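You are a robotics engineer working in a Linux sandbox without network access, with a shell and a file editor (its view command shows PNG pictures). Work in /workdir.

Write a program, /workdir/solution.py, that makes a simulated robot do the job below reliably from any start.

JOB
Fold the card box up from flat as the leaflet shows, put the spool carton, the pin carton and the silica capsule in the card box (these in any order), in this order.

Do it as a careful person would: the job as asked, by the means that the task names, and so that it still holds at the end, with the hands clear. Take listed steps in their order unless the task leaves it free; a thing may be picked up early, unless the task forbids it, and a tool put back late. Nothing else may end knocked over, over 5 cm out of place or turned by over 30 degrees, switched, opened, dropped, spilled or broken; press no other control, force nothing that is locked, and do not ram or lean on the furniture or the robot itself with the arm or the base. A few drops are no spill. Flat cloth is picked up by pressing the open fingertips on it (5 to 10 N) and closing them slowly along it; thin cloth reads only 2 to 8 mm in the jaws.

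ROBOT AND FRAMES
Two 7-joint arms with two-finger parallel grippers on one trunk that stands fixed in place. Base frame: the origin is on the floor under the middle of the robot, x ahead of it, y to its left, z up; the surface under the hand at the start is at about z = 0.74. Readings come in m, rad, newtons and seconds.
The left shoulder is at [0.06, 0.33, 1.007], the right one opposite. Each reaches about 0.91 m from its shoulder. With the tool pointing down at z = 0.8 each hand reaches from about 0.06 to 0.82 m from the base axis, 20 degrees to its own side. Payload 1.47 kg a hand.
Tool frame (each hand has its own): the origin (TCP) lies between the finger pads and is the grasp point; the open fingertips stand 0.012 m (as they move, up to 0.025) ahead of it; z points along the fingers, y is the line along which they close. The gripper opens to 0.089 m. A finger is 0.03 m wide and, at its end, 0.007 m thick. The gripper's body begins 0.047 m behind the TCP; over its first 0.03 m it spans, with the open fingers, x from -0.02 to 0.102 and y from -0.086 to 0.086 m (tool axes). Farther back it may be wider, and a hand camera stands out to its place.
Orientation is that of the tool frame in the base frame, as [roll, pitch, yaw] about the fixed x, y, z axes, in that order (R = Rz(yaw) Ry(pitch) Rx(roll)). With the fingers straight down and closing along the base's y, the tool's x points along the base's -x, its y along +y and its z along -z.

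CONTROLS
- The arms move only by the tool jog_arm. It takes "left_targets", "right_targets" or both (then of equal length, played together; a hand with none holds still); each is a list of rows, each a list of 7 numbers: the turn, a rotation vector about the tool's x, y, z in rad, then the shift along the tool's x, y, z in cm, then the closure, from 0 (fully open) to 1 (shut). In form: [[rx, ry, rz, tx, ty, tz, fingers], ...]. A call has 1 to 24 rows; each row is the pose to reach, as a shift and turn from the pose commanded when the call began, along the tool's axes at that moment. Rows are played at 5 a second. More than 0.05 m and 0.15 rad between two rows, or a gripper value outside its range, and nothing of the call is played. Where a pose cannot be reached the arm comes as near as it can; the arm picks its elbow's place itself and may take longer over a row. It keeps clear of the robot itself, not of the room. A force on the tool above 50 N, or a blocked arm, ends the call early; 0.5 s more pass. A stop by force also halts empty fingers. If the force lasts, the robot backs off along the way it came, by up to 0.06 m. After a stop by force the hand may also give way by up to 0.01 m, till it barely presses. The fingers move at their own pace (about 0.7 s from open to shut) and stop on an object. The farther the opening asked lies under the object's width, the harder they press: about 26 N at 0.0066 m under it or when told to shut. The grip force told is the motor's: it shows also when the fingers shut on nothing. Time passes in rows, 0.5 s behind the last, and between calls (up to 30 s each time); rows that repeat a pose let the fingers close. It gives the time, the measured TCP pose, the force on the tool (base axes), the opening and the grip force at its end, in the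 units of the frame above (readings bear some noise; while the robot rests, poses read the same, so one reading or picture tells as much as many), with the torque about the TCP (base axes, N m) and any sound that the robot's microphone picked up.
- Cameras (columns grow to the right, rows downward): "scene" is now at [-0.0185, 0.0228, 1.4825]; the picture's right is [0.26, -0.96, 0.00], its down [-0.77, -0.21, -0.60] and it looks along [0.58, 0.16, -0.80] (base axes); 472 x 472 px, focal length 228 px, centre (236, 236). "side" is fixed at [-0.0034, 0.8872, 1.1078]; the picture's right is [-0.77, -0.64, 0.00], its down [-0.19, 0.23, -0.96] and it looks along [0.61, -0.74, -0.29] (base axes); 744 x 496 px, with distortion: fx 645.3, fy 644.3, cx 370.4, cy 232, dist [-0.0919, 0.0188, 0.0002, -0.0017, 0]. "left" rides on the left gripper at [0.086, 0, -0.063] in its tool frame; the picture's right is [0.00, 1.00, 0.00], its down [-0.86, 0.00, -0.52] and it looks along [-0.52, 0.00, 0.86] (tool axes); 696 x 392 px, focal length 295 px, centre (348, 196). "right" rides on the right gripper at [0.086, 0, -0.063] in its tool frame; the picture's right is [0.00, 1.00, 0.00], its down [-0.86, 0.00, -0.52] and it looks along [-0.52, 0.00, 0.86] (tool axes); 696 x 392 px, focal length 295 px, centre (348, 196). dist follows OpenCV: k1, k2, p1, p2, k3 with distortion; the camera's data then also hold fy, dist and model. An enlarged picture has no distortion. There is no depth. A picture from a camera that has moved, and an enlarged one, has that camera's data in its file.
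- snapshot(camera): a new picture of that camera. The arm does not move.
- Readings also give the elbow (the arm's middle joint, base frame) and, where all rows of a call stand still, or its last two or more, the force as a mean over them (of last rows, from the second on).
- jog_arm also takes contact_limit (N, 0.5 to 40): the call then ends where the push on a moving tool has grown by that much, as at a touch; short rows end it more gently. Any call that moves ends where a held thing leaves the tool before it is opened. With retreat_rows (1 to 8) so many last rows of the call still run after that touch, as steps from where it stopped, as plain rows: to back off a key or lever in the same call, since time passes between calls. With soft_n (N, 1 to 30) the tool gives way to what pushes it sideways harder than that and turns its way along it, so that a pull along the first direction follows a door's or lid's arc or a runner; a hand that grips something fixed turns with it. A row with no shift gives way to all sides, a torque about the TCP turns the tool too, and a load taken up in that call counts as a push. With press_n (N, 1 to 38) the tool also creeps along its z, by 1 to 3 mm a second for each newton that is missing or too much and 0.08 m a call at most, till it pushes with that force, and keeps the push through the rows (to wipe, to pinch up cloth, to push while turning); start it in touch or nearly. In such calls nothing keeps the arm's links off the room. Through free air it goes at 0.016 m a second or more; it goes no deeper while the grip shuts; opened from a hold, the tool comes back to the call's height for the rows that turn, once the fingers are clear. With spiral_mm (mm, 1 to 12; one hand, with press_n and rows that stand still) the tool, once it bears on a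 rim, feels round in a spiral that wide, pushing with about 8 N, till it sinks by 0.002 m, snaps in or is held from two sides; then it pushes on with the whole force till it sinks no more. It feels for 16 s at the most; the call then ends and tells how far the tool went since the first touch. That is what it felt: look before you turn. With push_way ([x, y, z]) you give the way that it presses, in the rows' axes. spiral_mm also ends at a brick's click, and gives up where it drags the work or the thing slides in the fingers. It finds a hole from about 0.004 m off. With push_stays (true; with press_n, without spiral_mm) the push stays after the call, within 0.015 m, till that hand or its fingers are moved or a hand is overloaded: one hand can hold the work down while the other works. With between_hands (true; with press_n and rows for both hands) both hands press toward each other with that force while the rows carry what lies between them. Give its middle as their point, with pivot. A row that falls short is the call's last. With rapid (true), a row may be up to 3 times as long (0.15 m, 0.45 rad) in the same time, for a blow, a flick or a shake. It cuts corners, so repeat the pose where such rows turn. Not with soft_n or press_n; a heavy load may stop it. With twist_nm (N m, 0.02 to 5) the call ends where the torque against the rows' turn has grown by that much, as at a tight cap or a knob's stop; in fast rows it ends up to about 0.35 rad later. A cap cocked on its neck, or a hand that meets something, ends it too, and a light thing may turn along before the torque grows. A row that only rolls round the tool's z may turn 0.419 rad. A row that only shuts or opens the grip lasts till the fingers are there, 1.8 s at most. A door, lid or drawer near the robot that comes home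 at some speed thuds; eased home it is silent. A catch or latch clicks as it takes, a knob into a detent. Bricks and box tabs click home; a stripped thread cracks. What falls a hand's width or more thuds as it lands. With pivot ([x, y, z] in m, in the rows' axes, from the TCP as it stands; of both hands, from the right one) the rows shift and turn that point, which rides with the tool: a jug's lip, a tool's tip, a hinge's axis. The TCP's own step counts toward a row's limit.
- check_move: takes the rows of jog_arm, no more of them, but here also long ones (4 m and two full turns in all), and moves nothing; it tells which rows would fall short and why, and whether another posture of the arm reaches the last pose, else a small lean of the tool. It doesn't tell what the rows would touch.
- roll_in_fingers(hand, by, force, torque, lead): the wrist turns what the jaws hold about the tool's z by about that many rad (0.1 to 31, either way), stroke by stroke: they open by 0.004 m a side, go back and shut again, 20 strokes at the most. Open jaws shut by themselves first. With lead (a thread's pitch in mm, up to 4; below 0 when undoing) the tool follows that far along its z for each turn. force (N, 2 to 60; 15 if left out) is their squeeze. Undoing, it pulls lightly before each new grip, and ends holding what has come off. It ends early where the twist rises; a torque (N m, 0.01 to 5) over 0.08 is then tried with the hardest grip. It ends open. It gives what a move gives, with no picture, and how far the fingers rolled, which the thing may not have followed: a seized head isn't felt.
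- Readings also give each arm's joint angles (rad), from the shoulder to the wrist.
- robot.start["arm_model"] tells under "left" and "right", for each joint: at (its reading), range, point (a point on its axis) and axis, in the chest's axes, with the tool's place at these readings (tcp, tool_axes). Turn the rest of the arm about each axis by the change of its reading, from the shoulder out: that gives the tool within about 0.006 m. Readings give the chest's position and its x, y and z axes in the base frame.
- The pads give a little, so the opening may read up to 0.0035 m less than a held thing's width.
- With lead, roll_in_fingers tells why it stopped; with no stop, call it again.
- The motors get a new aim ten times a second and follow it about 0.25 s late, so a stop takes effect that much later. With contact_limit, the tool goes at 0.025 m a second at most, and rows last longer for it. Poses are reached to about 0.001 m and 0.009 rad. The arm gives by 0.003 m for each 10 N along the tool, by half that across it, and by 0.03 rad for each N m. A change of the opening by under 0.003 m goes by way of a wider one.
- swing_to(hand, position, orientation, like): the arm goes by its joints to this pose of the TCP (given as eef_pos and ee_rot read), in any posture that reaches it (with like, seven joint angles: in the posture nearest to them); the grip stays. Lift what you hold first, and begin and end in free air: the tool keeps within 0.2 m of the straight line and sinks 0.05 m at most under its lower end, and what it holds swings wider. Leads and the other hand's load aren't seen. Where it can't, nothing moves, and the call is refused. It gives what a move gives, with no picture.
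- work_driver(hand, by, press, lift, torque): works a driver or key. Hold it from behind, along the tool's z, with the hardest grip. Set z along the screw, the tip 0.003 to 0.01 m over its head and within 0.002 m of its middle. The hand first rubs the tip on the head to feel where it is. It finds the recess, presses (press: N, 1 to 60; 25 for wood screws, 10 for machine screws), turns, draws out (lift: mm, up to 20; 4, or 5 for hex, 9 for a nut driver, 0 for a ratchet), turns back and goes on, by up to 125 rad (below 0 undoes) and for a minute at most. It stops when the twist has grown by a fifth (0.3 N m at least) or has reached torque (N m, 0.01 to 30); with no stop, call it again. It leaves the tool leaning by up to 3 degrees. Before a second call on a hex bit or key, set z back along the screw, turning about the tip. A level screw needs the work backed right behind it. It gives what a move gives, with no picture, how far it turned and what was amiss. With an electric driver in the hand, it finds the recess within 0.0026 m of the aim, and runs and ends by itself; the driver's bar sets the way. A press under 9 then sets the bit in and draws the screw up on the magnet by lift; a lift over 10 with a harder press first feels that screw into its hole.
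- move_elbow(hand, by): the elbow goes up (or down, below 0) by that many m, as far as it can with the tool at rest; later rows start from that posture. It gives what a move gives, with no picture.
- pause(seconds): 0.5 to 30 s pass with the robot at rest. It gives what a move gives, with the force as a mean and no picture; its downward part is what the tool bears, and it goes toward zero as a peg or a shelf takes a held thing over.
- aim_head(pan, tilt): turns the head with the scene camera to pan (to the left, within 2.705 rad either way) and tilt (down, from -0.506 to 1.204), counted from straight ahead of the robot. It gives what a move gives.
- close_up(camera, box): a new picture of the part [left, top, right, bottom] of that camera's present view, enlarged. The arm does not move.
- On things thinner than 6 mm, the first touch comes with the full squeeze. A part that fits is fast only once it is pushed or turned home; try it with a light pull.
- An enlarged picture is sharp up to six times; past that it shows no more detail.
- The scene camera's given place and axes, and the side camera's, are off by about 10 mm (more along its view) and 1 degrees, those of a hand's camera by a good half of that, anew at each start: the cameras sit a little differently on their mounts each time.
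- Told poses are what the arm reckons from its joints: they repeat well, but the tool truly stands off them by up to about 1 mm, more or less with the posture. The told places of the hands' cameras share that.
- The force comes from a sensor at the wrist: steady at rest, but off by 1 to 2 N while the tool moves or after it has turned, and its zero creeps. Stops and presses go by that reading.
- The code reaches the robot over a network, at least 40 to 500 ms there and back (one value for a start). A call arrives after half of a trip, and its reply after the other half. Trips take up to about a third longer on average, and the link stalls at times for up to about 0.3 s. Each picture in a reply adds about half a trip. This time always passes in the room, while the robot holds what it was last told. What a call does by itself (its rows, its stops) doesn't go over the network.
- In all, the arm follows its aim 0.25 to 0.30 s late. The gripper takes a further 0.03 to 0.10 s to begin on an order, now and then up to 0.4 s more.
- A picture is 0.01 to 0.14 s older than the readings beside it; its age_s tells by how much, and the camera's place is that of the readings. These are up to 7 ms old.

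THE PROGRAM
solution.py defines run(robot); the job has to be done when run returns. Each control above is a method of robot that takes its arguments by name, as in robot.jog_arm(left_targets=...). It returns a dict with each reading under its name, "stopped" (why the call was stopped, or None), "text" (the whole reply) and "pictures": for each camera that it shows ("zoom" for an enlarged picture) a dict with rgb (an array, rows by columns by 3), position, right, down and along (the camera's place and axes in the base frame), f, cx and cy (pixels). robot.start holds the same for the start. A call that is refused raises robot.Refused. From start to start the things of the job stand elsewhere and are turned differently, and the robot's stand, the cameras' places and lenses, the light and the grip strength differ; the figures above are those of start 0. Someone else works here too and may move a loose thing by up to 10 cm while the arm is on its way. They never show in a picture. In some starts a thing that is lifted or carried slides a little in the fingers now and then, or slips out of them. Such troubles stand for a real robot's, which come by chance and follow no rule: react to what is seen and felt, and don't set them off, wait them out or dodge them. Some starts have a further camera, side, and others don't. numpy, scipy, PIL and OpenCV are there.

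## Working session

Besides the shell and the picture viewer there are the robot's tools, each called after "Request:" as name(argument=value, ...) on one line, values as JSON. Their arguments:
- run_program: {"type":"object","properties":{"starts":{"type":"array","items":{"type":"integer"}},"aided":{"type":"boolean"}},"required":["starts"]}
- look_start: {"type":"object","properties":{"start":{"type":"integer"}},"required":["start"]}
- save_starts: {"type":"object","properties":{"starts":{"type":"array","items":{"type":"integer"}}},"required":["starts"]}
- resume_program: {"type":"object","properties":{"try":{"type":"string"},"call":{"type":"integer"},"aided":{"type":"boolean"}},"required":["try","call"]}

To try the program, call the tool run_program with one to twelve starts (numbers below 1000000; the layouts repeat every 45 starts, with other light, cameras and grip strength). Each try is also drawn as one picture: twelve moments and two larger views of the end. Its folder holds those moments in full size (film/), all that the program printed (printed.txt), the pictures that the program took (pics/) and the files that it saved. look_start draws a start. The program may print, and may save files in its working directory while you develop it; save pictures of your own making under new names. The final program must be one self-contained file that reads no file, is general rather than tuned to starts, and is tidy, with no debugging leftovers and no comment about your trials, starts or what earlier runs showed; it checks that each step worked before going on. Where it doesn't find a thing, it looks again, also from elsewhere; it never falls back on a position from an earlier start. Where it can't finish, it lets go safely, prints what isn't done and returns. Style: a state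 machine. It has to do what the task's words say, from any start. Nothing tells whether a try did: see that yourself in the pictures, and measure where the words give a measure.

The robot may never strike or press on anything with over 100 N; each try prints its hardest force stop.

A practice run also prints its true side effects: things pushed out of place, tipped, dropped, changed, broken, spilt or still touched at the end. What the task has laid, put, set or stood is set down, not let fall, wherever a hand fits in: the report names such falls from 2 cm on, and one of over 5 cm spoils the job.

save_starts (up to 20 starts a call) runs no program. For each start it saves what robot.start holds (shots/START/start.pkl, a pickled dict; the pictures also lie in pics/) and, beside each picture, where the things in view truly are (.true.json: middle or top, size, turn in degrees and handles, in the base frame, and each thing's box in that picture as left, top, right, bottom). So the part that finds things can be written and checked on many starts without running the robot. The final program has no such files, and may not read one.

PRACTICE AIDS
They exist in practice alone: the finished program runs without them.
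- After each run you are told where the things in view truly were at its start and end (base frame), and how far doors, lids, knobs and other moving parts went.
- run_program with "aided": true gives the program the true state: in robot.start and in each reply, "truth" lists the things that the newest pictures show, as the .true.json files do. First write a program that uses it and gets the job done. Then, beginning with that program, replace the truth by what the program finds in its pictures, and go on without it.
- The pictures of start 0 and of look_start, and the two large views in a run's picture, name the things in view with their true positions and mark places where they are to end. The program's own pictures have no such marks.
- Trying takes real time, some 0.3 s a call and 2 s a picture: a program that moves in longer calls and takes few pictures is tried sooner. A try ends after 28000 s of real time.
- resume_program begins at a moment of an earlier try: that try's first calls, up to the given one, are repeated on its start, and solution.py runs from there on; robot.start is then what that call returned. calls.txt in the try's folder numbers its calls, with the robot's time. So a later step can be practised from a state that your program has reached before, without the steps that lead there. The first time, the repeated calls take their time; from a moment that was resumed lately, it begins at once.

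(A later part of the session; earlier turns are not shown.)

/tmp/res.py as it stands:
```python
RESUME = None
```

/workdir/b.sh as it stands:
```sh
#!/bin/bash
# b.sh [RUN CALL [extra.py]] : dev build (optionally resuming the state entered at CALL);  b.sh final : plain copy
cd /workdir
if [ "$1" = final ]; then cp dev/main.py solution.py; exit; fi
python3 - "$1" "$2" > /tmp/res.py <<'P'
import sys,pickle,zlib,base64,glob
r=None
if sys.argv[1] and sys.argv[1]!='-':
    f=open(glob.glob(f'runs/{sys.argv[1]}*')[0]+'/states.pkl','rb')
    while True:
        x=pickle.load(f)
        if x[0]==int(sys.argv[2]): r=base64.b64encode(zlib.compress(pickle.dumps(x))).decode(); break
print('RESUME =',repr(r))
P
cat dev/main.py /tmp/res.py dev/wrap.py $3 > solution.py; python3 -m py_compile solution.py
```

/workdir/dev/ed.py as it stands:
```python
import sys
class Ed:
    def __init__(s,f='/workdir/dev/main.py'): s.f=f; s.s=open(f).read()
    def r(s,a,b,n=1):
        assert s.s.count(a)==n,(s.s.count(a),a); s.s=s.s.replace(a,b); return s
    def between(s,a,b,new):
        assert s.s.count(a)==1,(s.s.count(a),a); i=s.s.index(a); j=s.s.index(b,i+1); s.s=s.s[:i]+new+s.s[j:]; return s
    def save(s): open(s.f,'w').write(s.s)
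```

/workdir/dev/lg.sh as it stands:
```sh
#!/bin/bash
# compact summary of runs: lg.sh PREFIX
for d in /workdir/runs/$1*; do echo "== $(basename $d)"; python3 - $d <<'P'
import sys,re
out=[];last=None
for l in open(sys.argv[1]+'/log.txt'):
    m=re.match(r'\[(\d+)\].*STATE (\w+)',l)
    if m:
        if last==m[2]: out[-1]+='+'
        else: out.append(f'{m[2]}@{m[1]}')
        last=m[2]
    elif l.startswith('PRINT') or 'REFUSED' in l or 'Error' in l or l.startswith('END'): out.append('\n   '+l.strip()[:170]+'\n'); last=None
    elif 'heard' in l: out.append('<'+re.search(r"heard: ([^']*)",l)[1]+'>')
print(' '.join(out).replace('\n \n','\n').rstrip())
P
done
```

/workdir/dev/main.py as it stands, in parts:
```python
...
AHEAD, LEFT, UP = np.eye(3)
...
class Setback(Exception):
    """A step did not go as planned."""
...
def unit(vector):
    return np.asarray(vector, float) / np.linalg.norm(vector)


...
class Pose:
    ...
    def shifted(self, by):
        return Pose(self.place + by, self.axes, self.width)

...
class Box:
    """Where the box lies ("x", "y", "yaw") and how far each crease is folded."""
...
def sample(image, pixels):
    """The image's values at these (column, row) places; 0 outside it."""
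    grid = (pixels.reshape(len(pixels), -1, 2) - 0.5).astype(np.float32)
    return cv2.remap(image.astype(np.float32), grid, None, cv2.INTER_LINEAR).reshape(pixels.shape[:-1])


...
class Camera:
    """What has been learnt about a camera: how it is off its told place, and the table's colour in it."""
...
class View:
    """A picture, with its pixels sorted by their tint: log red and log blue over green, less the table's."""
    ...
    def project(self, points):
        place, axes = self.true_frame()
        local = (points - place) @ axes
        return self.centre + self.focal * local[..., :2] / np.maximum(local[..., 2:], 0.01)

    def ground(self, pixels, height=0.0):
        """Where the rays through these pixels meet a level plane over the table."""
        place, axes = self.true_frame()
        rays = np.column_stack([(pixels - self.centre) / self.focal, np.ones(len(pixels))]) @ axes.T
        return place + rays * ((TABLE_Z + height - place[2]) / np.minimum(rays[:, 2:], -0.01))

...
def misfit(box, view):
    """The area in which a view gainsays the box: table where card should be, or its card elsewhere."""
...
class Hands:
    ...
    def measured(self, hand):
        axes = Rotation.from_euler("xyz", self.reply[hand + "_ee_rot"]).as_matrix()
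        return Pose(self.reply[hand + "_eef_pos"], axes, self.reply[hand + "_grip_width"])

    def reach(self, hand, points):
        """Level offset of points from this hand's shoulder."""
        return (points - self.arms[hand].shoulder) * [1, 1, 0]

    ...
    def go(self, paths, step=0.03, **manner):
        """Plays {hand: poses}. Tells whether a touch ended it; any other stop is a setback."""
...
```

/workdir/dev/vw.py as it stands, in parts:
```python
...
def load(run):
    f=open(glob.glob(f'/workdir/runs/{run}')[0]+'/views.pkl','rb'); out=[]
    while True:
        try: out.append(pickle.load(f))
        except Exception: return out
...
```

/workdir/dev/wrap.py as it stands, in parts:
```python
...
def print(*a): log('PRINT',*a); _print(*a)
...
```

```bash
cd /workdir && dev/lg.sh 028; grep -h "  table" runs/028*/log.txt | cut -c1-60; grep -B5 -m2 pause runs/028_start36/moves.txt | sed "s/ w0[^|]*//g" | cut -c1-170
```

```text
== 028_start22
survey@0 make_room@23++ slide@61++ fold_wall@76 
   PRINT fold_wall: the left hand found nothing firm to press on
 fold_wall@93 
   PRINT fold_wall: the left hand found nothing firm to press on
 fold_wall@107 make_room@126 turn_box@131+ fold_wall@144 
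   PRINT fold_wall: the left hand found nothing firm to press on
 fold_wall@158 
   PRINT fold_wall: the left hand found nothing firm to press on
 fold_wall@172 
   PRINT fold_wall: the left hand found nothing firm to press on
 fold_wall@186 make_room@189 turn_box@194+ 
   PRINT Gave up at 'fold_wall' (last trouble: the left hand found nothing firm to press on). Not done: folding the box, putting the spool carton in, putting the pin carton 
   END 206 343.1 real 369
== 028_start36
survey@0 make_room@23++ slide@61++ fold_wall@77 
   PRINT fold_wall: the left hand found nothing firm to press on
 fold_wall@94 
   PRINT fold_wall: the left hand found nothing firm to press on
 fold_wall@108 make_room@111 slide@116+ fold_wall@125 
   PRINT fold_wall: the left hand found nothing firm to press on
 fold_wall@142 
   PRINT fold_wall: the left hand found nothing firm to press on
 fold_wall@156 make_room@159 slide@164+ fold_wall@173 
   PRINT fold_wall: the left hand found nothing firm to press on
   PRINT Gave up at 'fold_wall' (last trouble: the left hand found nothing firm to press on). Not done: folding the box, putting the spool carton in, putting the pin carton 
   END 190 311.8 real 325
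== 028_start38
survey@0 make_room@32 slide@45+ fold_wall@54 
   PRINT fold_wall: the left hand found nothing firm to press on
 fold_wall@71 
   PRINT fold_wall: the left hand found nothing firm to press on
 fold_wall@85 make_room@104 turn_box@109+ fold_wall@122 
   PRINT fold_wall: the left hand found nothing firm to press on
 fold_wall@136 
   PRINT fold_wall: the left hand found nothing firm to press on
 fold_wall@150 
   PRINT fold_wall: the left hand found nothing firm to press on
 fold_wall@164 make_room@167 turn_box@172+ 
   PRINT Gave up at 'fold_wall' (last trouble: the left hand found nothing firm to press on). Not done: folding the box, putting the spool carton in, putting the pin carton 
   END 184 327.6 real 358
== 028_start7
survey@0 make_room@23+ slide@44+ 
   PRINT slide: the box does not look as it should
 slide@60 
   PRINT slide: the box does not look as it should
 slide@69 
   PRINT slide: the box does not look as it should
 slide@78 
   PRINT slide: the box does not look as it should
 slide@87 
   PRINT slide: the box does not look as it should
 slide@96 
   PRINT slide: the box does not look as it should
 slide@105 
   PRINT slide: the box does not look as it should
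 slide@114 
   PRINT slide: the box does not look as it should
 slide@123 
   PRINT slide: the box does not look as it should
   PRINT Gave up at 'slide' (last trouble: the box does not look as it should). Not done: folding the box, putting the spool carton in, putting the pin carton in, putting th
   END 132 277.0 real 246
  table 0.27700000000000014 -0.45999999999999974 spot 0.0411
  table 0.3770000000000002 -0.5049999999999998 spot 0.035946
  table 0.27900000000000014 -0.75 spot 0.041973333333333404 
  table 0.3730000000000002 -0.36499999999999966 spot 0.05433
```

```bash
cd /workdir && for r in 36:85:90 38:62:67 38:130:133; do IFS=: read s a b <<< $r; awk -v a=$a -v b=$b '$1>=a && $1<=b' runs/028_start$s/moves.txt | sed "s/ w0[^|]*//g" | cut -c1-100; echo; done; grep obs runs/028_start7/log.txt | sed -n 5,7p; python3 dev/vw.py 028_start7 m 1 472 55
```

```text
85 128.8 swing_to  r [0.3056 0.0111 0.8577] F[ 0.2  0.  -0.1]
86 131.2 jog_arm [] l [0.4831 0.056  0.7711] F[0.6 0.  0.2]| r [0.3059 0.0112 0.7988] F[0.  0.  0.1]
87 133.1 jog_arm [] l [0.4829 0.0562 0.7708] F[ 1.7 -1.2  8.2]
88 134.6 jog_arm [] l [0.4828 0.0565 0.7708] F[ 4.1 -4.1 13. ]
89 135.8 jog_arm [] l [0.4826 0.0566 0.7707] F[ 4.9 -4.8 16.8]
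90 136.9 jog_arm [] l [0.4826 0.0566 0.7707] F[ 4.3 -4.5 18.6]

62 93.9 swing_to  r [0.2072 0.0241 0.8585] F[0.2 0.  0.3]
63 97.2 jog_arm [] l [0.3862 0.0648 0.7711] F[-0.2 -0.2  0.5]| r [0.2078 0.0248 0.7984] F[0.4 0.4 0.
64 99.1 jog_arm [] l [0.3863 0.0653 0.7708] F[ 0.7 -3.8 10.5]
65 100.6 jog_arm [] l [0.3861 0.0656 0.7707] F[ 1.9 -4.4 15.7]
66 101.9 jog_arm [] l [0.386  0.0657 0.7706] F[ 2.2 -5.4 19. ]
67 103.0 jog_arm [] l [0.3859 0.0657 0.7706] F[ 3.3 -4.9 20.5]

130 231.0 jog_arm [] l [0.3834 0.0605 0.7707] F[ 0.7 -3.6 17.9]
131 232.1 jog_arm [] l [0.3833 0.0605 0.7707] F[ 1.8 -5.1 18.8]
132 233.2 jog_arm [] l [0.3833 0.0606 0.7707] F[ 1.1 -4.7 21.1]
133 234.9 jog_arm [] r [0.205  0.0162 0.9106] F[0.4 0.5 0. ]

  [54] obs [0.3] 0.3s (0.495,0.082,-16.2) err(-2.4,-1.5,-1.0) 
  [56] obs [54.1, 34.5] 1.0s (0.495,0.082,-16.2) err(-2.4,-1.5,-1.0) 
  [61] obs [2.5] 0.2s (0.496,0.082,-16.1) err(-2.2,-1.6,-1.1) Traceback (most recent call last):
  File "/workdir/dev/vw.py", line 29, in <module>
    cv2.imwrite('/workdir/dev/m.png',grid([draw(d,masks=sys.argv[2]=='m') for d in D if d['n'] in ns],int(sys.argv[3]),int(sys.argv[4])))
                                     ~~~~^^^^^^^^^^^^^^^^^^^^^^^^^^^^^^^^^^^^^^^^^^^^^^^^^^^^^^^^^^^^^^^^^^^^^^^^^^^^^^^^^^^^^^^^^^^^^^^
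  File "/workdir/dev/vw.py", line 24, in grid
    rows=[np.hstack(ims[i:i+cols]) for i in range(0,len(ims),cols)]; W=max(r.shape[1] for r in rows)
                                                                       ~~~^^^^^^^^^^^^^^^^^^^^^^^^^^
ValueError: max() iterable argument is empty
```

View /workdir/dev/m.png

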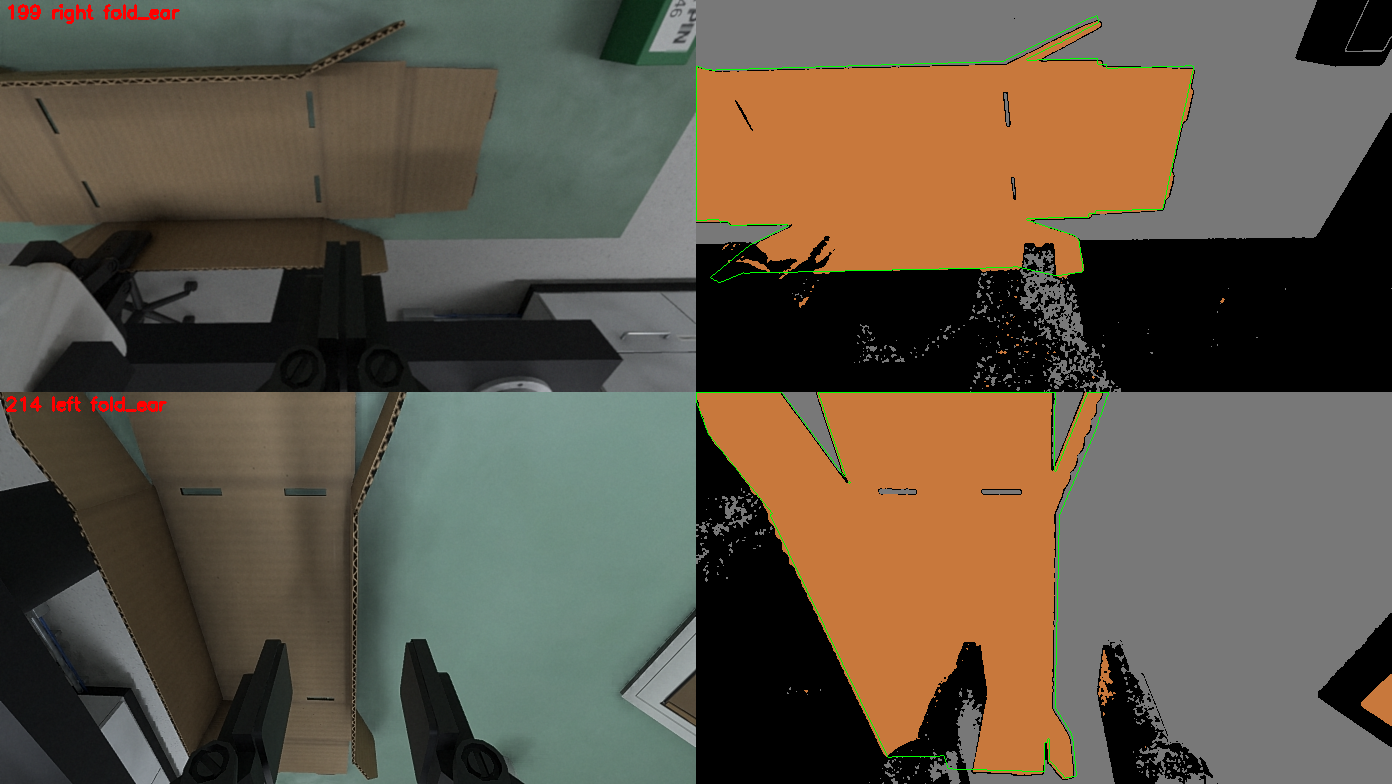

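```bash
cd /workdir && python3 dev/vw.py 028_start7 m 2 330 54 56
```

```text
(no output)
```

View /workdir/dev/m.png

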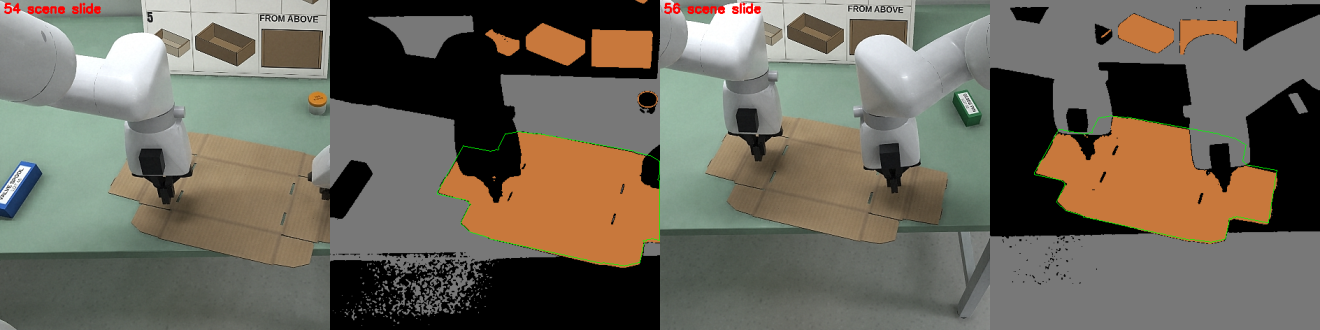

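```bash
cd /workdir && cat > /tmp/c.py <<'E'
import sys; sys.path.insert(0,'/workdir/dev')
from vw import *
np.set_printoptions(precision=3,suppress=True,linewidth=200)
for r in ['026_start0','026_start2','022_start31','028_start22','028_start36','028_start38','028_start7']:
    D=load(r); s=r
    for c in('scene','left','right'):
        C=np.array([d['colour'] for d in D if d['cam']==c]); m=np.median(C,0); e=np.linalg.norm(C-m,axis=1)
        s+=f' {c[0]} {m} p90 {np.percentile(e,90):.3f} max {e.max():.3f}'
    print(s)
T=[];K=[]
for s in range(48):
    st=pickle.load(open(f'/workdir/shots/{s}/start.pkl','rb')); p=st['pictures']['scene']
    c=M.Camera(0,0); v=M.View(c,p); col=v.tint+c.table_colour
    g=np.stack(np.broadcast_arrays(np.arange(.46,.68,.005)[:,None],np.arange(-.3,.5,.005),.74),-1); px=v.project(g)
    x=np.stack([M.sample(col[...,i],px) for i in(0,1)],-1).reshape(-1,2)
    gre=x[x.sum(1)<np.percentile(x.sum(1),30)]; t=np.median(gre,0); T.append([*t,*c.table_colour])
T=np.array(T); print(T.min(0),T.max(0),np.linalg.norm(T[:,:2]-T[:,2:],axis=1).round(2))
E
python3 /tmp/c.py
```

```text
026_start0 s [-0.218 -0.073] p90 0.009 max 0.010 l [-0.225 -0.074] p90 0.010 max 0.019 r [-0.188 -0.089] p90 0.015 max 0.016
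026_start2 s [-0.136 -0.221] p90 0.136 max 0.199 l [-0.138 -0.201] p90 0.010 max 0.013 r [-0.13  -0.198] p90 0.014 max 0.014
022_start31 s [-0.141 -0.184] p90 0.005 max 0.007 l [-0.2  -0.18] p90 0.009 max 0.018 r [-0.19  -0.162] p90 0.024 max 0.026
028_start22 s [-0.127 -0.171] p90 0.004 max 0.005 l [-0.11  -0.179] p90 0.010 max 0.012 r [-0.148 -0.158] p90 0.013 max 0.017
028_start36 s [-0.129 -0.209] p90 0.005 max 0.009 l [-0.107 -0.2  ] p90 0.006 max 0.011 r [-0.106 -0.212] p90 0.007 max 0.008
028_start38 s [-0.185 -0.157] p90 0.193 max 0.201 l [-0.228 -0.125] p90 0.008 max 0.010 r [-0.176 -0.145] p90 0.008 max 0.010
028_start7 s [-0.115 -0.092] p90 0.100 max 0.101 l [-0.156 -0.132] p90 0.003 max 0.003 r [-0.126 -0.131] p90 0.003 max 0.003
[-0.244 -0.298 -0.211 -0.231] [ 0.005 -0.077  0.012 -0.025] [0.01 0.   0.18 0.   0.2  0.2  0.18 0.18 0.19 0.19 0.   0.2  0.01 0.   0.   0.12 0.01 0.01 0.   0.19 0.2  0.   0.01 0.   0.   0.2  0.01 0.17 0.2  0.01 0.17 0.01 0.   0.21 0.   0.02 0.01 0.   0.2
 0.   0.19 0.2  0.   0.19 0.   0.   0.16 0.18]
```

```bash
cd /workdir && python3 - <<'E'
import sys; sys.path.insert(0,'/workdir/dev')
from ed import Ed
e=Ed()
e.between("        give = 0.0003","        raise Setback(f\"the {hand} hand found nothing",'''        give = 0.0005 * (UP + 0.62 * unit(self.reach(hand, self.aim[hand].place)))
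        for _ in range(6):
            felt = np.array(self.reply[hand + "_wrist_force"])
            if felt[2] > force - 3:
                return
            change = 0.0002 * felt * [1, 1, 0] - give * (force - felt[2])
            self.go({hand: [self.aim[hand].shifted(change)] * 2}, step=0.002)
            if self.measured(hand).place[2] < level_at_start - 0.008:
                break
''')
e.r('''        give = 0.0005 *''','''        level_at_start = self.aim[hand].place[2]
        give = 0.0005 *''')
e.r("        self.table_colour = np.array([-0.16, -0.16])\n","        self.table_colour = None\n")
e.between("        for reach in (0.16, 0.08, 0.04):","        self.tint = ",'''        if camera.table_colour is None:
            camera.table_colour = self.greenest_ahead(colour)
        near = np.linalg.norm(colour - camera.table_colour, axis=2) < 0.04
        if near.mean() > 0.08:
            camera.table_colour = np.median(colour[near], axis=0)
''')
e.r('''    def true_frame(self):''','''    def greenest_ahead(self, colour):
        """The colour of the table: of what lies ahead of the robot, its green top is the greenest third."""
        x, y, _ = self.ground(np.argwhere(np.ones(self.light.shape))[:, ::-1]).T
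        colours = colour.reshape(-1, 2)[(0.45 < x) & (x < 0.7) & (-0.3 < y) & (y < 0.5)]
        return np.median(colours[np.argsort(colours.sum(axis=1))[:len(colours) // 3]], axis=0)

    def true_frame(self):''')
e.r('''        for camera in self.cameras.values():
            camera.error = np.zeros(6)
''','''        self.cameras = {"scene": Camera(0.02, 0.015), "left": Camera(0.012, 0.008), "right": Camera(0.012, 0.008)}
''').r('''        self.cameras = {"scene": Camera(0.02, 0.015), "left": Camera(0.012, 0.008), "right": Camera(0.012, 0.008)}
        self.tries = Counter()
        self.box = self.spot = self.table = None
''','''        self.tries = Counter()
        self.cameras = self.overview = self.box = self.spot = self.table = None
''')
e.save()
E
cat > /tmp/c.py <<'E'
import sys; sys.path.insert(0,'/workdir/dev')
from vw import *
np.set_printoptions(precision=3,suppress=True,linewidth=200)
for r in ['026_start0','026_start2','022_start31','028_start22','028_start36','028_start38','028_start7']:
    D=load(r); cams={c:M.Camera(0,0) for c in('scene','left','right')}; H={c:[] for c in cams}; mf=[]
    for d in D:
        c=cams[d['cam']]; c.error=d['error']; v=M.View(c,{**d,'rgb':cv2.imdecode(d['png'],1)}); H[d['cam']].append(c.table_colour)
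        if d['state']!='survey' and d['true']: mf.append((round(M.misfit(M.Box(d['true']),v)*1e4,1),d['n']))
    print(r,*[f"{c[0]} {np.median(C,0)} {np.linalg.norm(C-np.median(C,0),axis=1).max():.3f}" for c,C in H.items()],[(float(a),b) for a,b in sorted(mf)[-4:]])
T=[]
for s in range(48):
    st=pickle.load(open(f'/workdir/shots/{s}/start.pkl','rb')); c=M.Camera(0,0); v=M.View(c,st['pictures']['scene']); T.append([*c.table_colour,v.table.mean()])
T=np.array(T); print(T.min(0),T.max(0),T[:,:2].sum(1).round(2),T[:,2].round(2))
E
python3 /tmp/c.py
```

```text
026_start0 s [-0.218 -0.073] 0.010 l [-0.225 -0.074] 0.016 r [-0.189 -0.089] 0.015 [(2.4, 177), (2.4, 182), (2.6, 99), (2.7, 262)]
026_start2 s [-0.136 -0.222] 0.009 l [-0.138 -0.201] 0.013 r [-0.13  -0.198] 0.014 [(2.0, 348), (2.1, 318), (2.3, 302), (2.7, 339)]
022_start31 s [-0.141 -0.184] 0.007 l [-0.2  -0.18] 0.016 r [-0.189 -0.163] 0.024 [(2.3, 420), (2.3, 429), (2.4, 139), (2.6, 106)]
028_start22 s [-0.127 -0.171] 0.005 l [-0.11 -0.18] 0.012 r [-0.15  -0.159] 0.015 [(2.1, 125), (2.4, 81), (3.2, 47), (9.1, 49)]
028_start36 s [-0.129 -0.209] 0.008 l [-0.107 -0.201] 0.010 r [ 0.229 -0.343] 0.005 [(1.5, 130), (1.5, 158), (1055.5, 32), (1296.9, 30)]
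028_start38 s [-0.185 -0.158] 0.004 l [-0.228 -0.125] 0.010 r [-0.177 -0.145] 0.009 [(0.9, 152), (0.9, 166), (1.0, 103), (1.1, 138)]
028_start7 s [-0.181 -0.113] 0.012 l [-0.156 -0.132] 0.003 r [-0.126 -0.131] 0.003 [(0.8, 79), (0.8, 88), (0.8, 115), (0.8, 124)]
[-0.24  -0.295  0.059] [ 0.007 -0.078  0.137] [-0.3  -0.3  -0.35 -0.29 -0.35 -0.43 -0.33 -0.3  -0.38 -0.33 -0.3  -0.35 -0.26 -0.35 -0.32 -0.35 -0.33 -0.33 -0.3  -0.33 -0.38 -0.31 -0.3  -0.34 -0.31 -0.35 -0.3  -0.32 -0.38 -0.32 -0.32 -0.34 -0.27
 -0.29 -0.28 -0.28 -0.34 -0.32 -0.35 -0.3  -0.35 -0.37 -0.27 -0.38 -0.29 -0.3  -0.27 -0.31] [0.07 0.08 0.06 0.12 0.09 0.12 0.12 0.07 0.12 0.1  0.1  0.12 0.09 0.1  0.09 0.08 0.09 0.11 0.08 0.07 0.09 0.12 0.13 0.11 0.11 0.1  0.1  0.14 0.1  0.11 0.11 0.08 0.13 0.12 0.1  0.07 0.1  0.08 0.13
 0.09 0.1  0.08 0.1  0.09 0.09 0.11 0.06 0.08]
```

```bash
cd /workdir && python3 - <<'E'
import sys; sys.path.insert(0,'/workdir/dev')
from ed import Ed
e=Ed()
e.between("    def greenest_ahead","    def true_frame","")
e.r('''            camera.table_colour = self.greenest_ahead(colour)
''','''            lit = colour[self.light > np.median(self.light) - 0.6]
            greenest = np.argsort(lit.sum(axis=1))[:len(lit) // 14]
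            camera.table_colour = np.median(lit[greenest], axis=0)
''').r("        if near.mean() > 0.08:","        if near.mean() > 0.04:")
e.save()
E
python3 /tmp/c.py; cat > /tmp/c2.py <<'E'
import sys; sys.path.insert(0,'/workdir/dev')
from vw import *
for r in ['026_start0','026_start2','022_start31','028_start22','028_start36','028_start38','028_start7']:
    D=load(r); H={}
    for d in D:
        c=M.Camera(0,0); v=M.View(c,{**d,'rgb':cv2.imdecode(d['png'],1)}); H.setdefault(d['cam'],[]).append([*c.table_colour,d['n']])
    print(r,[(c,[int(x[2]) for x in C if np.linalg.norm(x[:2]-np.median(C,0)[:2])>0.03]) for c,C in H.items()])
E
python3 /tmp/c2.py
```

```text
026_start0 s [-0.218 -0.073] 0.010 l [-0.225 -0.074] 0.016 r [-0.189 -0.09 ] 0.016 [(2.4, 177), (2.4, 182), (2.6, 99), (2.7, 262)]
026_start2 s [-0.136 -0.222] 0.009 l [-0.138 -0.201] 0.013 r [-0.13  -0.198] 0.014 [(2.0, 348), (2.1, 318), (2.3, 302), (2.7, 339)]
022_start31 s [-0.141 -0.184] 0.007 l [-0.2  -0.18] 0.016 r [-0.189 -0.164] 0.024 [(2.3, 420), (2.3, 429), (2.4, 139), (2.6, 106)]
028_start22 s [-0.127 -0.171] 0.005 l [-0.11 -0.18] 0.013 r [-0.15  -0.159] 0.015 [(2.1, 125), (2.4, 81), (3.2, 47), (9.1, 49)]
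028_start36 s [-0.129 -0.209] 0.008 l [-0.107 -0.201] 0.010 r [-0.106 -0.212] 0.008 [(1.2, 144), (1.3, 110), (1.5, 130), (1.5, 158)]
028_start38 s [-0.185 -0.158] 0.004 l [-0.228 -0.125] 0.011 r [-0.177 -0.145] 0.009 [(0.9, 152), (0.9, 166), (1.0, 103), (1.1, 138)]
028_start7 s [-0.181 -0.113] 0.012 l [-0.156 -0.132] 0.004 r [-0.126 -0.131] 0.003 [(0.8, 79), (0.8, 88), (0.8, 115), (0.8, 124)]
[-0.24  -0.295  0.057] [ 0.007 -0.073  0.136] [-0.29 -0.3  -0.36 -0.29 -0.35 -0.43 -0.33 -0.29 -0.38 -0.33 -0.3  -0.35 -0.26 -0.35 -0.32 -0.34 -0.34 -0.33 -0.3  -0.33 -0.38 -0.31 -0.3  -0.34 -0.31 -0.35 -0.3  -0.32 -0.38 -0.32 -0.32 -0.33 -0.27
 -0.29 -0.28 -0.26 -0.34 -0.31 -0.35 -0.3  -0.35 -0.38 -0.27 -0.38 -0.29 -0.3  -0.28 -0.32] [0.07 0.08 0.06 0.12 0.09 0.12 0.12 0.07 0.12 0.1  0.1  0.12 0.09 0.1  0.09 0.08 0.09 0.11 0.08 0.07 0.09 0.12 0.13 0.11 0.11 0.1  0.1  0.14 0.1  0.11 0.1  0.08 0.13 0.12 0.1  0.08 0.1  0.08 0.13
 0.09 0.1  0.08 0.1  0.09 0.09 0.11 0.06 0.08]
026_start0 [('scene', []), ('left', []), ('right', [371])]
026_start2 [('scene', []), ('left', []), ('right', [])]
022_start31 [('scene', []), ('left', []), ('right', [389])]
028_start22 [('scene', []), ('left', []), ('right', [])]
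028_start36 [('scene', []), ('left', []), ('right', [])]
028_start38 [('scene', []), ('left', []), ('right', [])]
028_start7 [('scene', []), ('left', []), ('right', [])]
```

```bash
cd /workdir && ./b.sh && sed -n '/    def press/,/nothing firm/p' dev/main.py
```

```text
    def press(self, hand, force):
        """Bears down with this force and stays so. The aim also moves inward, as the loaded arm gives outward."""
        level_at_start = self.aim[hand].place[2]
        give = 0.0005 * (UP + 0.62 * unit(self.reach(hand, self.aim[hand].place)))
        for _ in range(6):
            felt = np.array(self.reply[hand + "_wrist_force"])
            if felt[2] > force - 3:
                return
            change = 0.0002 * felt * [1, 1, 0] - give * (force - felt[2])
            self.go({hand: [self.aim[hand].shifted(change)] * 2}, step=0.002)
            if self.measured(hand).place[2] < level_at_start - 0.008:
                break
        raise Setback(f"the {hand} hand found nothing firm to press on")
```

Request:
run_program(starts=[22,36,7], aided=true)

```text
start 22: the program ran to its end; ended at 670 s after 385 calls; force stops 1, the hardest at 50 N; side effects: none; picture: runs/029_start22/film.png
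truly, at the start (base frame, m): card box middle [0.469, 0.007, 0.741], turned -94.0 degrees; spool carton middle [0.396, 0.38, 0.756], turned 110.0 degrees; card box inside top [0.473, 0.007, 0.743], turned -94.0 degrees; pin carton middle [0.333, -0.285, 0.756], turned -33.0 degrees; silica capsule middle [0.664, -0.213, 0.757], turned 74.0 degrees; card box left front ear middle [0.38, 0.148, 0.741], turned to 0.0 degrees (shut 90.0, open 0.0); card box right inner wall middle [0.456, -0.201, 0.741], turned to 0.0 degrees (shut 90.0, open 0.0); card box right wall top middle [0.458, -0.167, 0.741], turned to 0.0 degrees (shut 90.0, open 0.0); card box right outer wall middle [0.46, -0.132, 0.741], turned to 0.0 degrees (shut 90.0, open 0.0); card box front wall middle [0.371, 0.013, 0.741], turned to 0.0 degrees (shut 90.0, open 0.0); card box right front ear middle [0.364, -0.121, 0.741], turned to 0.0 degrees (shut 90.0, open 0.0); card box left outer wall middle [0.477, 0.147, 0.741], turned to 0.0 degrees (shut 90.0, open 0.0); card box left wall top middle [0.479, 0.182, 0.741], turned to 0.0 degrees (shut 90.0, open 0.0); card box left inner wall middle [0.482, 0.216, 0.741], turned to 0.0 degrees (shut 90.0, open 0.0); card box right back ear middle [0.557, -0.133, 0.741], turned to 0.0 degrees (shut 90.0, open 0.0); card box left back ear middle [0.574, 0.136, 0.741], turned to 0.0 degrees (shut 90.0, open 0.0)
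truly, at the end (base frame, m): card box middle [0.372, 0.044, 0.741], turned 88.0 degrees; spool carton middle [0.374, 0.091, 0.759], turned 88.0 degrees; card box inside top [0.368, 0.044, 0.743], turned 88.0 degrees; pin carton middle [0.372, -0.003, 0.759], turned -92.0 degrees; silica capsule middle [0.373, 0.044, 0.76], turned 177.0 degrees; stop post middle [0.406, 0.645, 0.786], turned -90.0 degrees; round punch middle [0.406, 0.705, 0.767], turned -90.0 degrees; punch holder middle [0.406, 0.705, 0.76], turned -90.0 degrees; top plate middle [0.586, 0.705, 0.751], turned -90.0 degrees; card box right wall top middle [0.376, 0.149, 0.804], turned to 94.8 degrees (shut 90.0, open 0.0); card box right back ear middle [0.338, 0.15, 0.773], turned to 89.6 degrees (shut 90.0, open 0.0); card box right outer wall middle [0.376, 0.152, 0.773], turned to 89.6 degrees (shut 90.0, open 0.0); card box right inner wall middle [0.376, 0.145, 0.773], turned to 84.5 degrees (shut 90.0, open 0.0); card box right front ear middle [0.414, 0.148, 0.773], turned to 89.6 degrees (shut 90.0, open 0.0)
truly, parts that move: card box left front ear turns from 90 (shut) to 0 (open) degrees: 0 at the start, -77.5 to 156.9 on the way, 89.6 at the end; card box right inner wall turns from 90 (shut) to 0 (open) degrees: 0 at the start, -0.1 to 108.8 on the way, 84.5 at the end; card box right wall top turns from 90 (shut) to 0 (open) degrees: 0 at the start, 0 to 94.9 on the way, 94.8 at the end; card box right outer wall turns from 90 (shut) to 0 (open) degrees: 0 at the start, 0 to 90.4 on the way, 89.6 at the end; card box front wall turns from 90 (shut) to 0 (open) degrees: 0 at the start, 0 to 160.9 on the way, 87.7 at the end; card box right front ear turns from 90 (shut) to 0 (open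) degrees: 0 at the start, -77.5 to 155.7 on the way, 89.6 at the end; card box left outer wall turns from 90 (shut) to 0 (open) degrees: 0 at the start, 0 to 90.4 on the way, 89.6 at the end; card box left wall top turns from 90 (shut) to 0 (open) degrees: 0 at the start, 0 to 94.9 on the way, 94.7 at the end
fold_wall: an arm was held up (stopped in row 10 (left hand): the force on the tool passed its limit at 50 N (the readings are from after the stop); the commanded pose is now the measured one)
The box is folded and holds the spool carton, the pin carton and the silica capsule.

start 36: the program ran to its end; ended at 545 s after 283 calls; force stops 1, the hardest at 50 N; side effects: none; picture: runs/029_start36/film.png
truly, at the start (base frame, m): card box middle [0.579, -0.052, 0.741], turned 84.0 degrees; spool carton middle [0.538, 0.336, 0.756], turned -121.0 degrees; card box inside top [0.575, -0.052, 0.743], turned 84.0 degrees; pin carton middle [0.438, -0.233, 0.756], turned -161.0 degrees; silica capsule middle [0.541, -0.363, 0.757], turned 146.0 degrees; card box right back ear middle [0.496, 0.091, 0.741], turned to 0.0 degrees (shut 90.0, open 0.0); card box right outer wall middle [0.593, 0.087, 0.741], turned to 0.0 degrees (shut 90.0, open 0.0); card box right wall top middle [0.596, 0.122, 0.741], turned to 0.0 degrees (shut 90.0, open 0.0); card box right inner wall middle [0.599, 0.156, 0.741], turned to 0.0 degrees (shut 90.0, open 0.0); card box back wall middle [0.481, -0.043, 0.741], turned to 0.0 degrees (shut 90.0, open 0.0); card box left back ear middle [0.47, -0.177, 0.741], turned to 0.0 degrees (shut 90.0, open 0.0); card box right front ear middle [0.688, 0.073, 0.741], turned to 0.0 degrees (shut 90.0, open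 0.0); card box left inner wall middle [0.559, -0.26, 0.741], turned to 0.0 degrees (shut 90.0, open 0.0); card box left wall top middle [0.562, -0.226, 0.741], turned to 0.0 degrees (shut 90.0, open 0.0); card box left outer wall middle [0.566, -0.192, 0.741], turned to 0.0 degrees (shut 90.0, open 0.0); card box front wall middle [0.677, -0.062, 0.741], turned to 0.0 degrees (shut 90.0, open 0.0)
truly, at the end (base frame, m): card box middle [0.46, 0.039, 0.741], turned -89.0 degrees; spool carton middle [0.596, 0.37, 0.756], turned -90.0 degrees; card box inside top [0.464, 0.039, 0.743], turned -89.0 degrees; pin carton middle [0.667, -0.365, 0.756], turned -90.0 degrees; silica capsule middle [0.541, -0.363, 0.757], turned 146.0 degrees; stop post middle [0.506, 0.595, 0.786], turned -90.0 degrees; punch holder middle [0.506, 0.655, 0.76], turned -90.0 degrees; card box left inner wall middle [0.455, 0.248, 0.742], turned to -0.2 degrees (shut 90.0, open 0.0); card box left wall top middle [0.456, 0.213, 0.742], turned to -0.1 degrees (shut 90.0, open 0.0); card box left front ear middle [0.373, 0.167, 0.771], turned to -32.9 degrees (shut 90.0, open 0.0); card box left outer wall middle [0.457, 0.179, 0.742], turned to 0.2 degrees (shut 90.0, open 0.0); card box right inner wall middle [0.465, -0.17, 0.742], turned to -0.1 degrees (shut 90.0, open 0.0); top plate middle [0.686, 0.655, 0.751], turned -90.0 degrees
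truly, parts that move: card box right back ear turns from 90 (shut) to 0 (open) degrees: 0 at the start, -74.6 to 0.1 on the way, -41.4 at the end; card box right outer wall turns from 90 (shut) to 0 (open) degrees: 0 at the start, -0.1 to 0.5 on the way, 0.1 at the end; card box right wall top turns from 90 (shut) to 0 (open) degrees: 0 at the start, 0 to 1.1 on the way, 0.2 at the end; card box right inner wall turns from 90 (shut) to 0 (open) degrees: 0 at the start, -0.1 to 0 on the way, -0.1 at the end; card box back wall turns from 90 (shut) to 0 (open) degrees: 0 at the start, 0 to 160 on the way, 88 at the end; card box left back ear turns from 90 (shut) to 0 (open) degrees: 0 at the start, -74.6 to 0.1 on the way, -41.4 at the end; card box right front ear turns from 90 (shut) to 0 (open) degrees: 0 at the start, -61.4 to 0.8 on the way, -32.8 at the end; card box left inner wall turns from 90 (shut) to 0 (open) degrees: 0 at the start, -0.2 to 0 on the way, -0.2 at the end
fold_wall: an arm was held up (stopped in row 10 (left hand): the force on the tool passed its limit at 50 N (the readings are from after the stop); the commanded pose is now the measured one)
fold_ear: the box does not look as it should
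fold_ear: the box does not look as it should
fold_ear: the box does not look as it should
fold_ear: the box does not look as it should
fold_ear: the box does not look as it should
fold_ear: the box does not look as it should
fold_ear: the box does not look as it should
fold_ear: the box does not look as it should
fold_ear: the box does not look as it should
fold_ear: the box does not look as it should
Gave up at 'fold_ear' (last trouble: the box does not look as it should). Not done: folding the box, putting the spool carton in, putting the pin carton in, putting the silica capsule in.

start 7: the program ran to its end; ended at 900 s after 413 calls; force stops 2, the hardest at 50 N; side effects: none; picture: runs/029_start7/film.png
truly, at the start (base frame, m): card box middle [0.546, 0.221, 0.741], turned 54.0 degrees; spool carton middle [0.503, 0.499, 0.756], turned -104.0 degrees; card box inside top [0.543, 0.223, 0.743], turned 54.0 degrees; pin carton middle [0.606, -0.137, 0.756], turned 155.0 degrees; silica capsule middle [0.721, -0.084, 0.757], turned 108.0 degrees; card box left inner wall middle [0.424, 0.051, 0.741], turned to 0.0 degrees (shut 90.0, open 0.0); card box right back ear middle [0.546, 0.387, 0.741], turned to 0.0 degrees (shut 90.0, open 0.0); card box left wall top middle [0.444, 0.079, 0.741], turned to 0.0 degrees (shut 90.0, open 0.0); card box left front ear middle [0.546, 0.055, 0.741], turned to 0.0 degrees (shut 90.0, open 0.0); card box back wall middle [0.466, 0.278, 0.741], turned to 0.0 degrees (shut 90.0, open 0.0); card box left outer wall middle [0.464, 0.107, 0.741], turned to 0.0 degrees (shut 90.0, open 0.0); card box right outer wall middle [0.628, 0.335, 0.741], turned to 0.0 degrees (shut 90.0, open 0.0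); card box right wall top middle [0.648, 0.363, 0.741], turned to 0.0 degrees (shut 90.0, open 0.0); card box right inner wall middle [0.668, 0.391, 0.741], turned to 0.0 degrees (shut 90.0, open 0.0); card box left back ear middle [0.389, 0.168, 0.741], turned to 0.0 degrees (shut 90.0, open 0.0); card box right front ear middle [0.703, 0.274, 0.741], turned to 0.0 degrees (shut 90.0, open 0.0)
truly, at the end (base frame, m): card box middle [0.5, 0.053, 0.741], turned -86.0 degrees; spool carton middle [0.498, 0.099, 0.759], turned -87.0 degrees; card box inside top [0.504, 0.054, 0.743], turned -86.0 degrees; pin carton middle [0.504, 0.005, 0.759], turned 93.0 degrees; silica capsule middle [0.498, 0.052, 0.76], turned -175.0 degrees; stop post middle [0.506, 0.745, 0.786], turned -90.0 degrees; round punch middle [0.506, 0.805, 0.767], turned -90.0 degrees; punch holder middle [0.506, 0.805, 0.76], turned -90.0 degrees; card box left wall top middle [0.494, 0.158, 0.804], turned to 94.6 degrees (shut 90.0, open 0.0); card box left front ear middle [0.456, 0.156, 0.773], turned to 89.6 degrees (shut 90.0, open 0.0); card box left outer wall middle [0.493, 0.162, 0.773], turned to 89.6 degrees (shut 90.0, open 0.0)
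truly, parts that move: card box left inner wall turns from 90 (shut) to 0 (open) degrees: 0 at the start, -0.4 to 108.8 on the way, 84.7 at the end; card box right back ear turns from 90 (shut) to 0 (open) degrees: 0 at the start, -61.8 to 153.8 on the way, 89.6 at the end; card box left wall top turns from 90 (shut) to 0 (open) degrees: 0 at the start, -0.1 to 94.8 on the way, 94.6 at the end; card box left front ear turns from 90 (shut) to 0 (open) degrees: 0 at the start, -58.5 to 150.9 on the way, 89.6 at the end; card box back wall turns from 90 (shut) to 0 (open) degrees: 0 at the start, 0 to 156 on the way, 87.5 at the end; card box left outer wall turns from 90 (shut) to 0 (open) degrees: 0 at the start, -0.1 to 90.4 on the way, 89.6 at the end; card box right outer wall turns from 90 (shut) to 0 (open) degrees: 0 at the start, 0 to 90.4 on the way, 89.6 at the end; card box right wall top turns from 90 (shut) to 0 (open) degrees: 0 at the start, -0.1 to 94.9 on the way, 94.7 at the end
fold_wall: an arm was held up (stopped in row 11 (left hand): the force on the tool passed its limit at 50 N (the readings are from after the stop); the commanded pose is now the measured one)
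fold_wall: an arm was held up (stopped in row 23 (left hand): the force on the tool passed its limit at 50 N (the readings are from after the stop); the commanded pose is now the measured one)
The box is folded and holds the spool carton, the pin carton and the silica capsule.
```

```bash
cd /workdir && dev/lg.sh 029; grep -B5 -m2 pause runs/029_start36/moves.txt | sed "s/ w0[^|]*//g" | cut -c1-170
```

```text
== 029_start22
survey@0 make_room@23++ slide@61++ fold_wall@76 
   PRINT fold_wall: an arm was held up (stopped in row 10 (left hand): the force on the tool passed its limit at 50 N (the readings are from after the stop); the commanded p
 fold_wall@92 make_room@110 turn_box@115+ fold_wall@128 make_room@146 fold_ear@151++++ raise_end@228++ roll_end@261 <click, click>+ <click, click>+ pack@318+++ check@381 
   PRINT The box is folded and holds the spool carton, the pin carton and the silica capsule.
   END 385 669.9 real 653
== 029_start36
survey@0 make_room@23++ slide@61++ fold_wall@77 
   PRINT fold_wall: an arm was held up (stopped in row 10 (left hand): the force on the tool passed its limit at 50 N (the readings are from after the stop); the commanded p
 fold_wall@94 make_room@112 turn_box@117+ fold_wall@130 make_room@148 fold_ear@153 
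   PRINT fold_ear: the box does not look as it should
 fold_ear@166 
   PRINT fold_ear: the box does not look as it should
 fold_ear@179 
   PRINT fold_ear: the box does not look as it should
 fold_ear@192 
   PRINT fold_ear: the box does not look as it should
 fold_ear@205 
   PRINT fold_ear: the box does not look as it should
 fold_ear@218 
   PRINT fold_ear: the box does not look as it should
 fold_ear@231 
   PRINT fold_ear: the box does not look as it should
 fold_ear@244 
   PRINT fold_ear: the box does not look as it should
 fold_ear@257 
   PRINT fold_ear: the box does not look as it should
 fold_ear@270 
   PRINT fold_ear: the box does not look as it should
   PRINT Gave up at 'fold_ear' (last trouble: the box does not look as it should). Not done: folding the box, putting the spool carton in, putting the pin carton in, putting
   END 283 544.7 real 477
== 029_start7
survey@0 make_room@23+ slide@44+++++++ fold_wall@90 make_room@111 turn_box@116+ fold_wall@129 
   PRINT fold_wall: an arm was held up (stopped in row 11 (left hand): the force on the tool passed its limit at 50 N (the readings are from after the stop); the commanded p
 fold_wall@143 
   PRINT fold_wall: an arm was held up (stopped in row 23 (left hand): the force on the tool passed its limit at 50 N (the readings are from after the stop); the commanded p
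 fold_wall@156 make_room@174 fold_ear@179++++ raise_end@256++ roll_end@289 <click, click>+ <click, click>+ pack@346+++ check@409 
   PRINT The box is folded and holds the spool carton, the pin carton and the silica capsule.
   END 413 899.9 real 818
100 171.0 jog_arm [] l [0.5041 0.0581 0.7712] F[0.5 0.  1.2]| r [0.3284 0.0059 0.8562] F[-0.2  0.4 -0.1]
101 173.3 jog_arm [] l [0.5034 0.0581 0.7708] F[ 2.1 -2.5 14.5]
102 174.8 jog_arm [] l [0.5033 0.0581 0.7707] F[ 1.8 -1.3 20.7]
103 180.8 jog_arm [] r [0.4559 0.0122 0.7905] F[-8.4 -2.8 13.3]
104 182.1 jog_arm [] r [0.4607 0.0123 0.7816] F[-5.6 -1.3 12.8]
105 189.7 pause  l [0.5035 0.0593 0.7707] F[ 2.4 -0.6 20.6]| r [0.4613 0.0125 0.7803] F[-4.7 -1.4 11.5]
--
136 245.8 jog_arm [] l [0.481  0.0568 0.7711] F[0.5 0.5 1.1]| r [0.3032 0.0127 0.799 ] F[0.1 0.4 0.2]
137 248.1 jog_arm [] l [0.4805 0.0571 0.7707] F[ 1.6 -2.5 14.9]
138 249.3 jog_arm [] l [0.4805 0.0572 0.7707] F[ 1.2 -2.7 19.5]
139 254.8 jog_arm [] r [0.3865 0.0128 0.8106] F[-4.6  0.1  0.2]
140 257.9 jog_arm [] r [0.4319 0.0139 0.7882] F[-12.1  -5.1  17.5]
141 265.5 pause  l [0.4811 0.0586 0.7706] F[ 2.2 -2.2 20.1]| r [0.4344 0.0142 0.7836] F[-4.5 -0.9  6.9]
```

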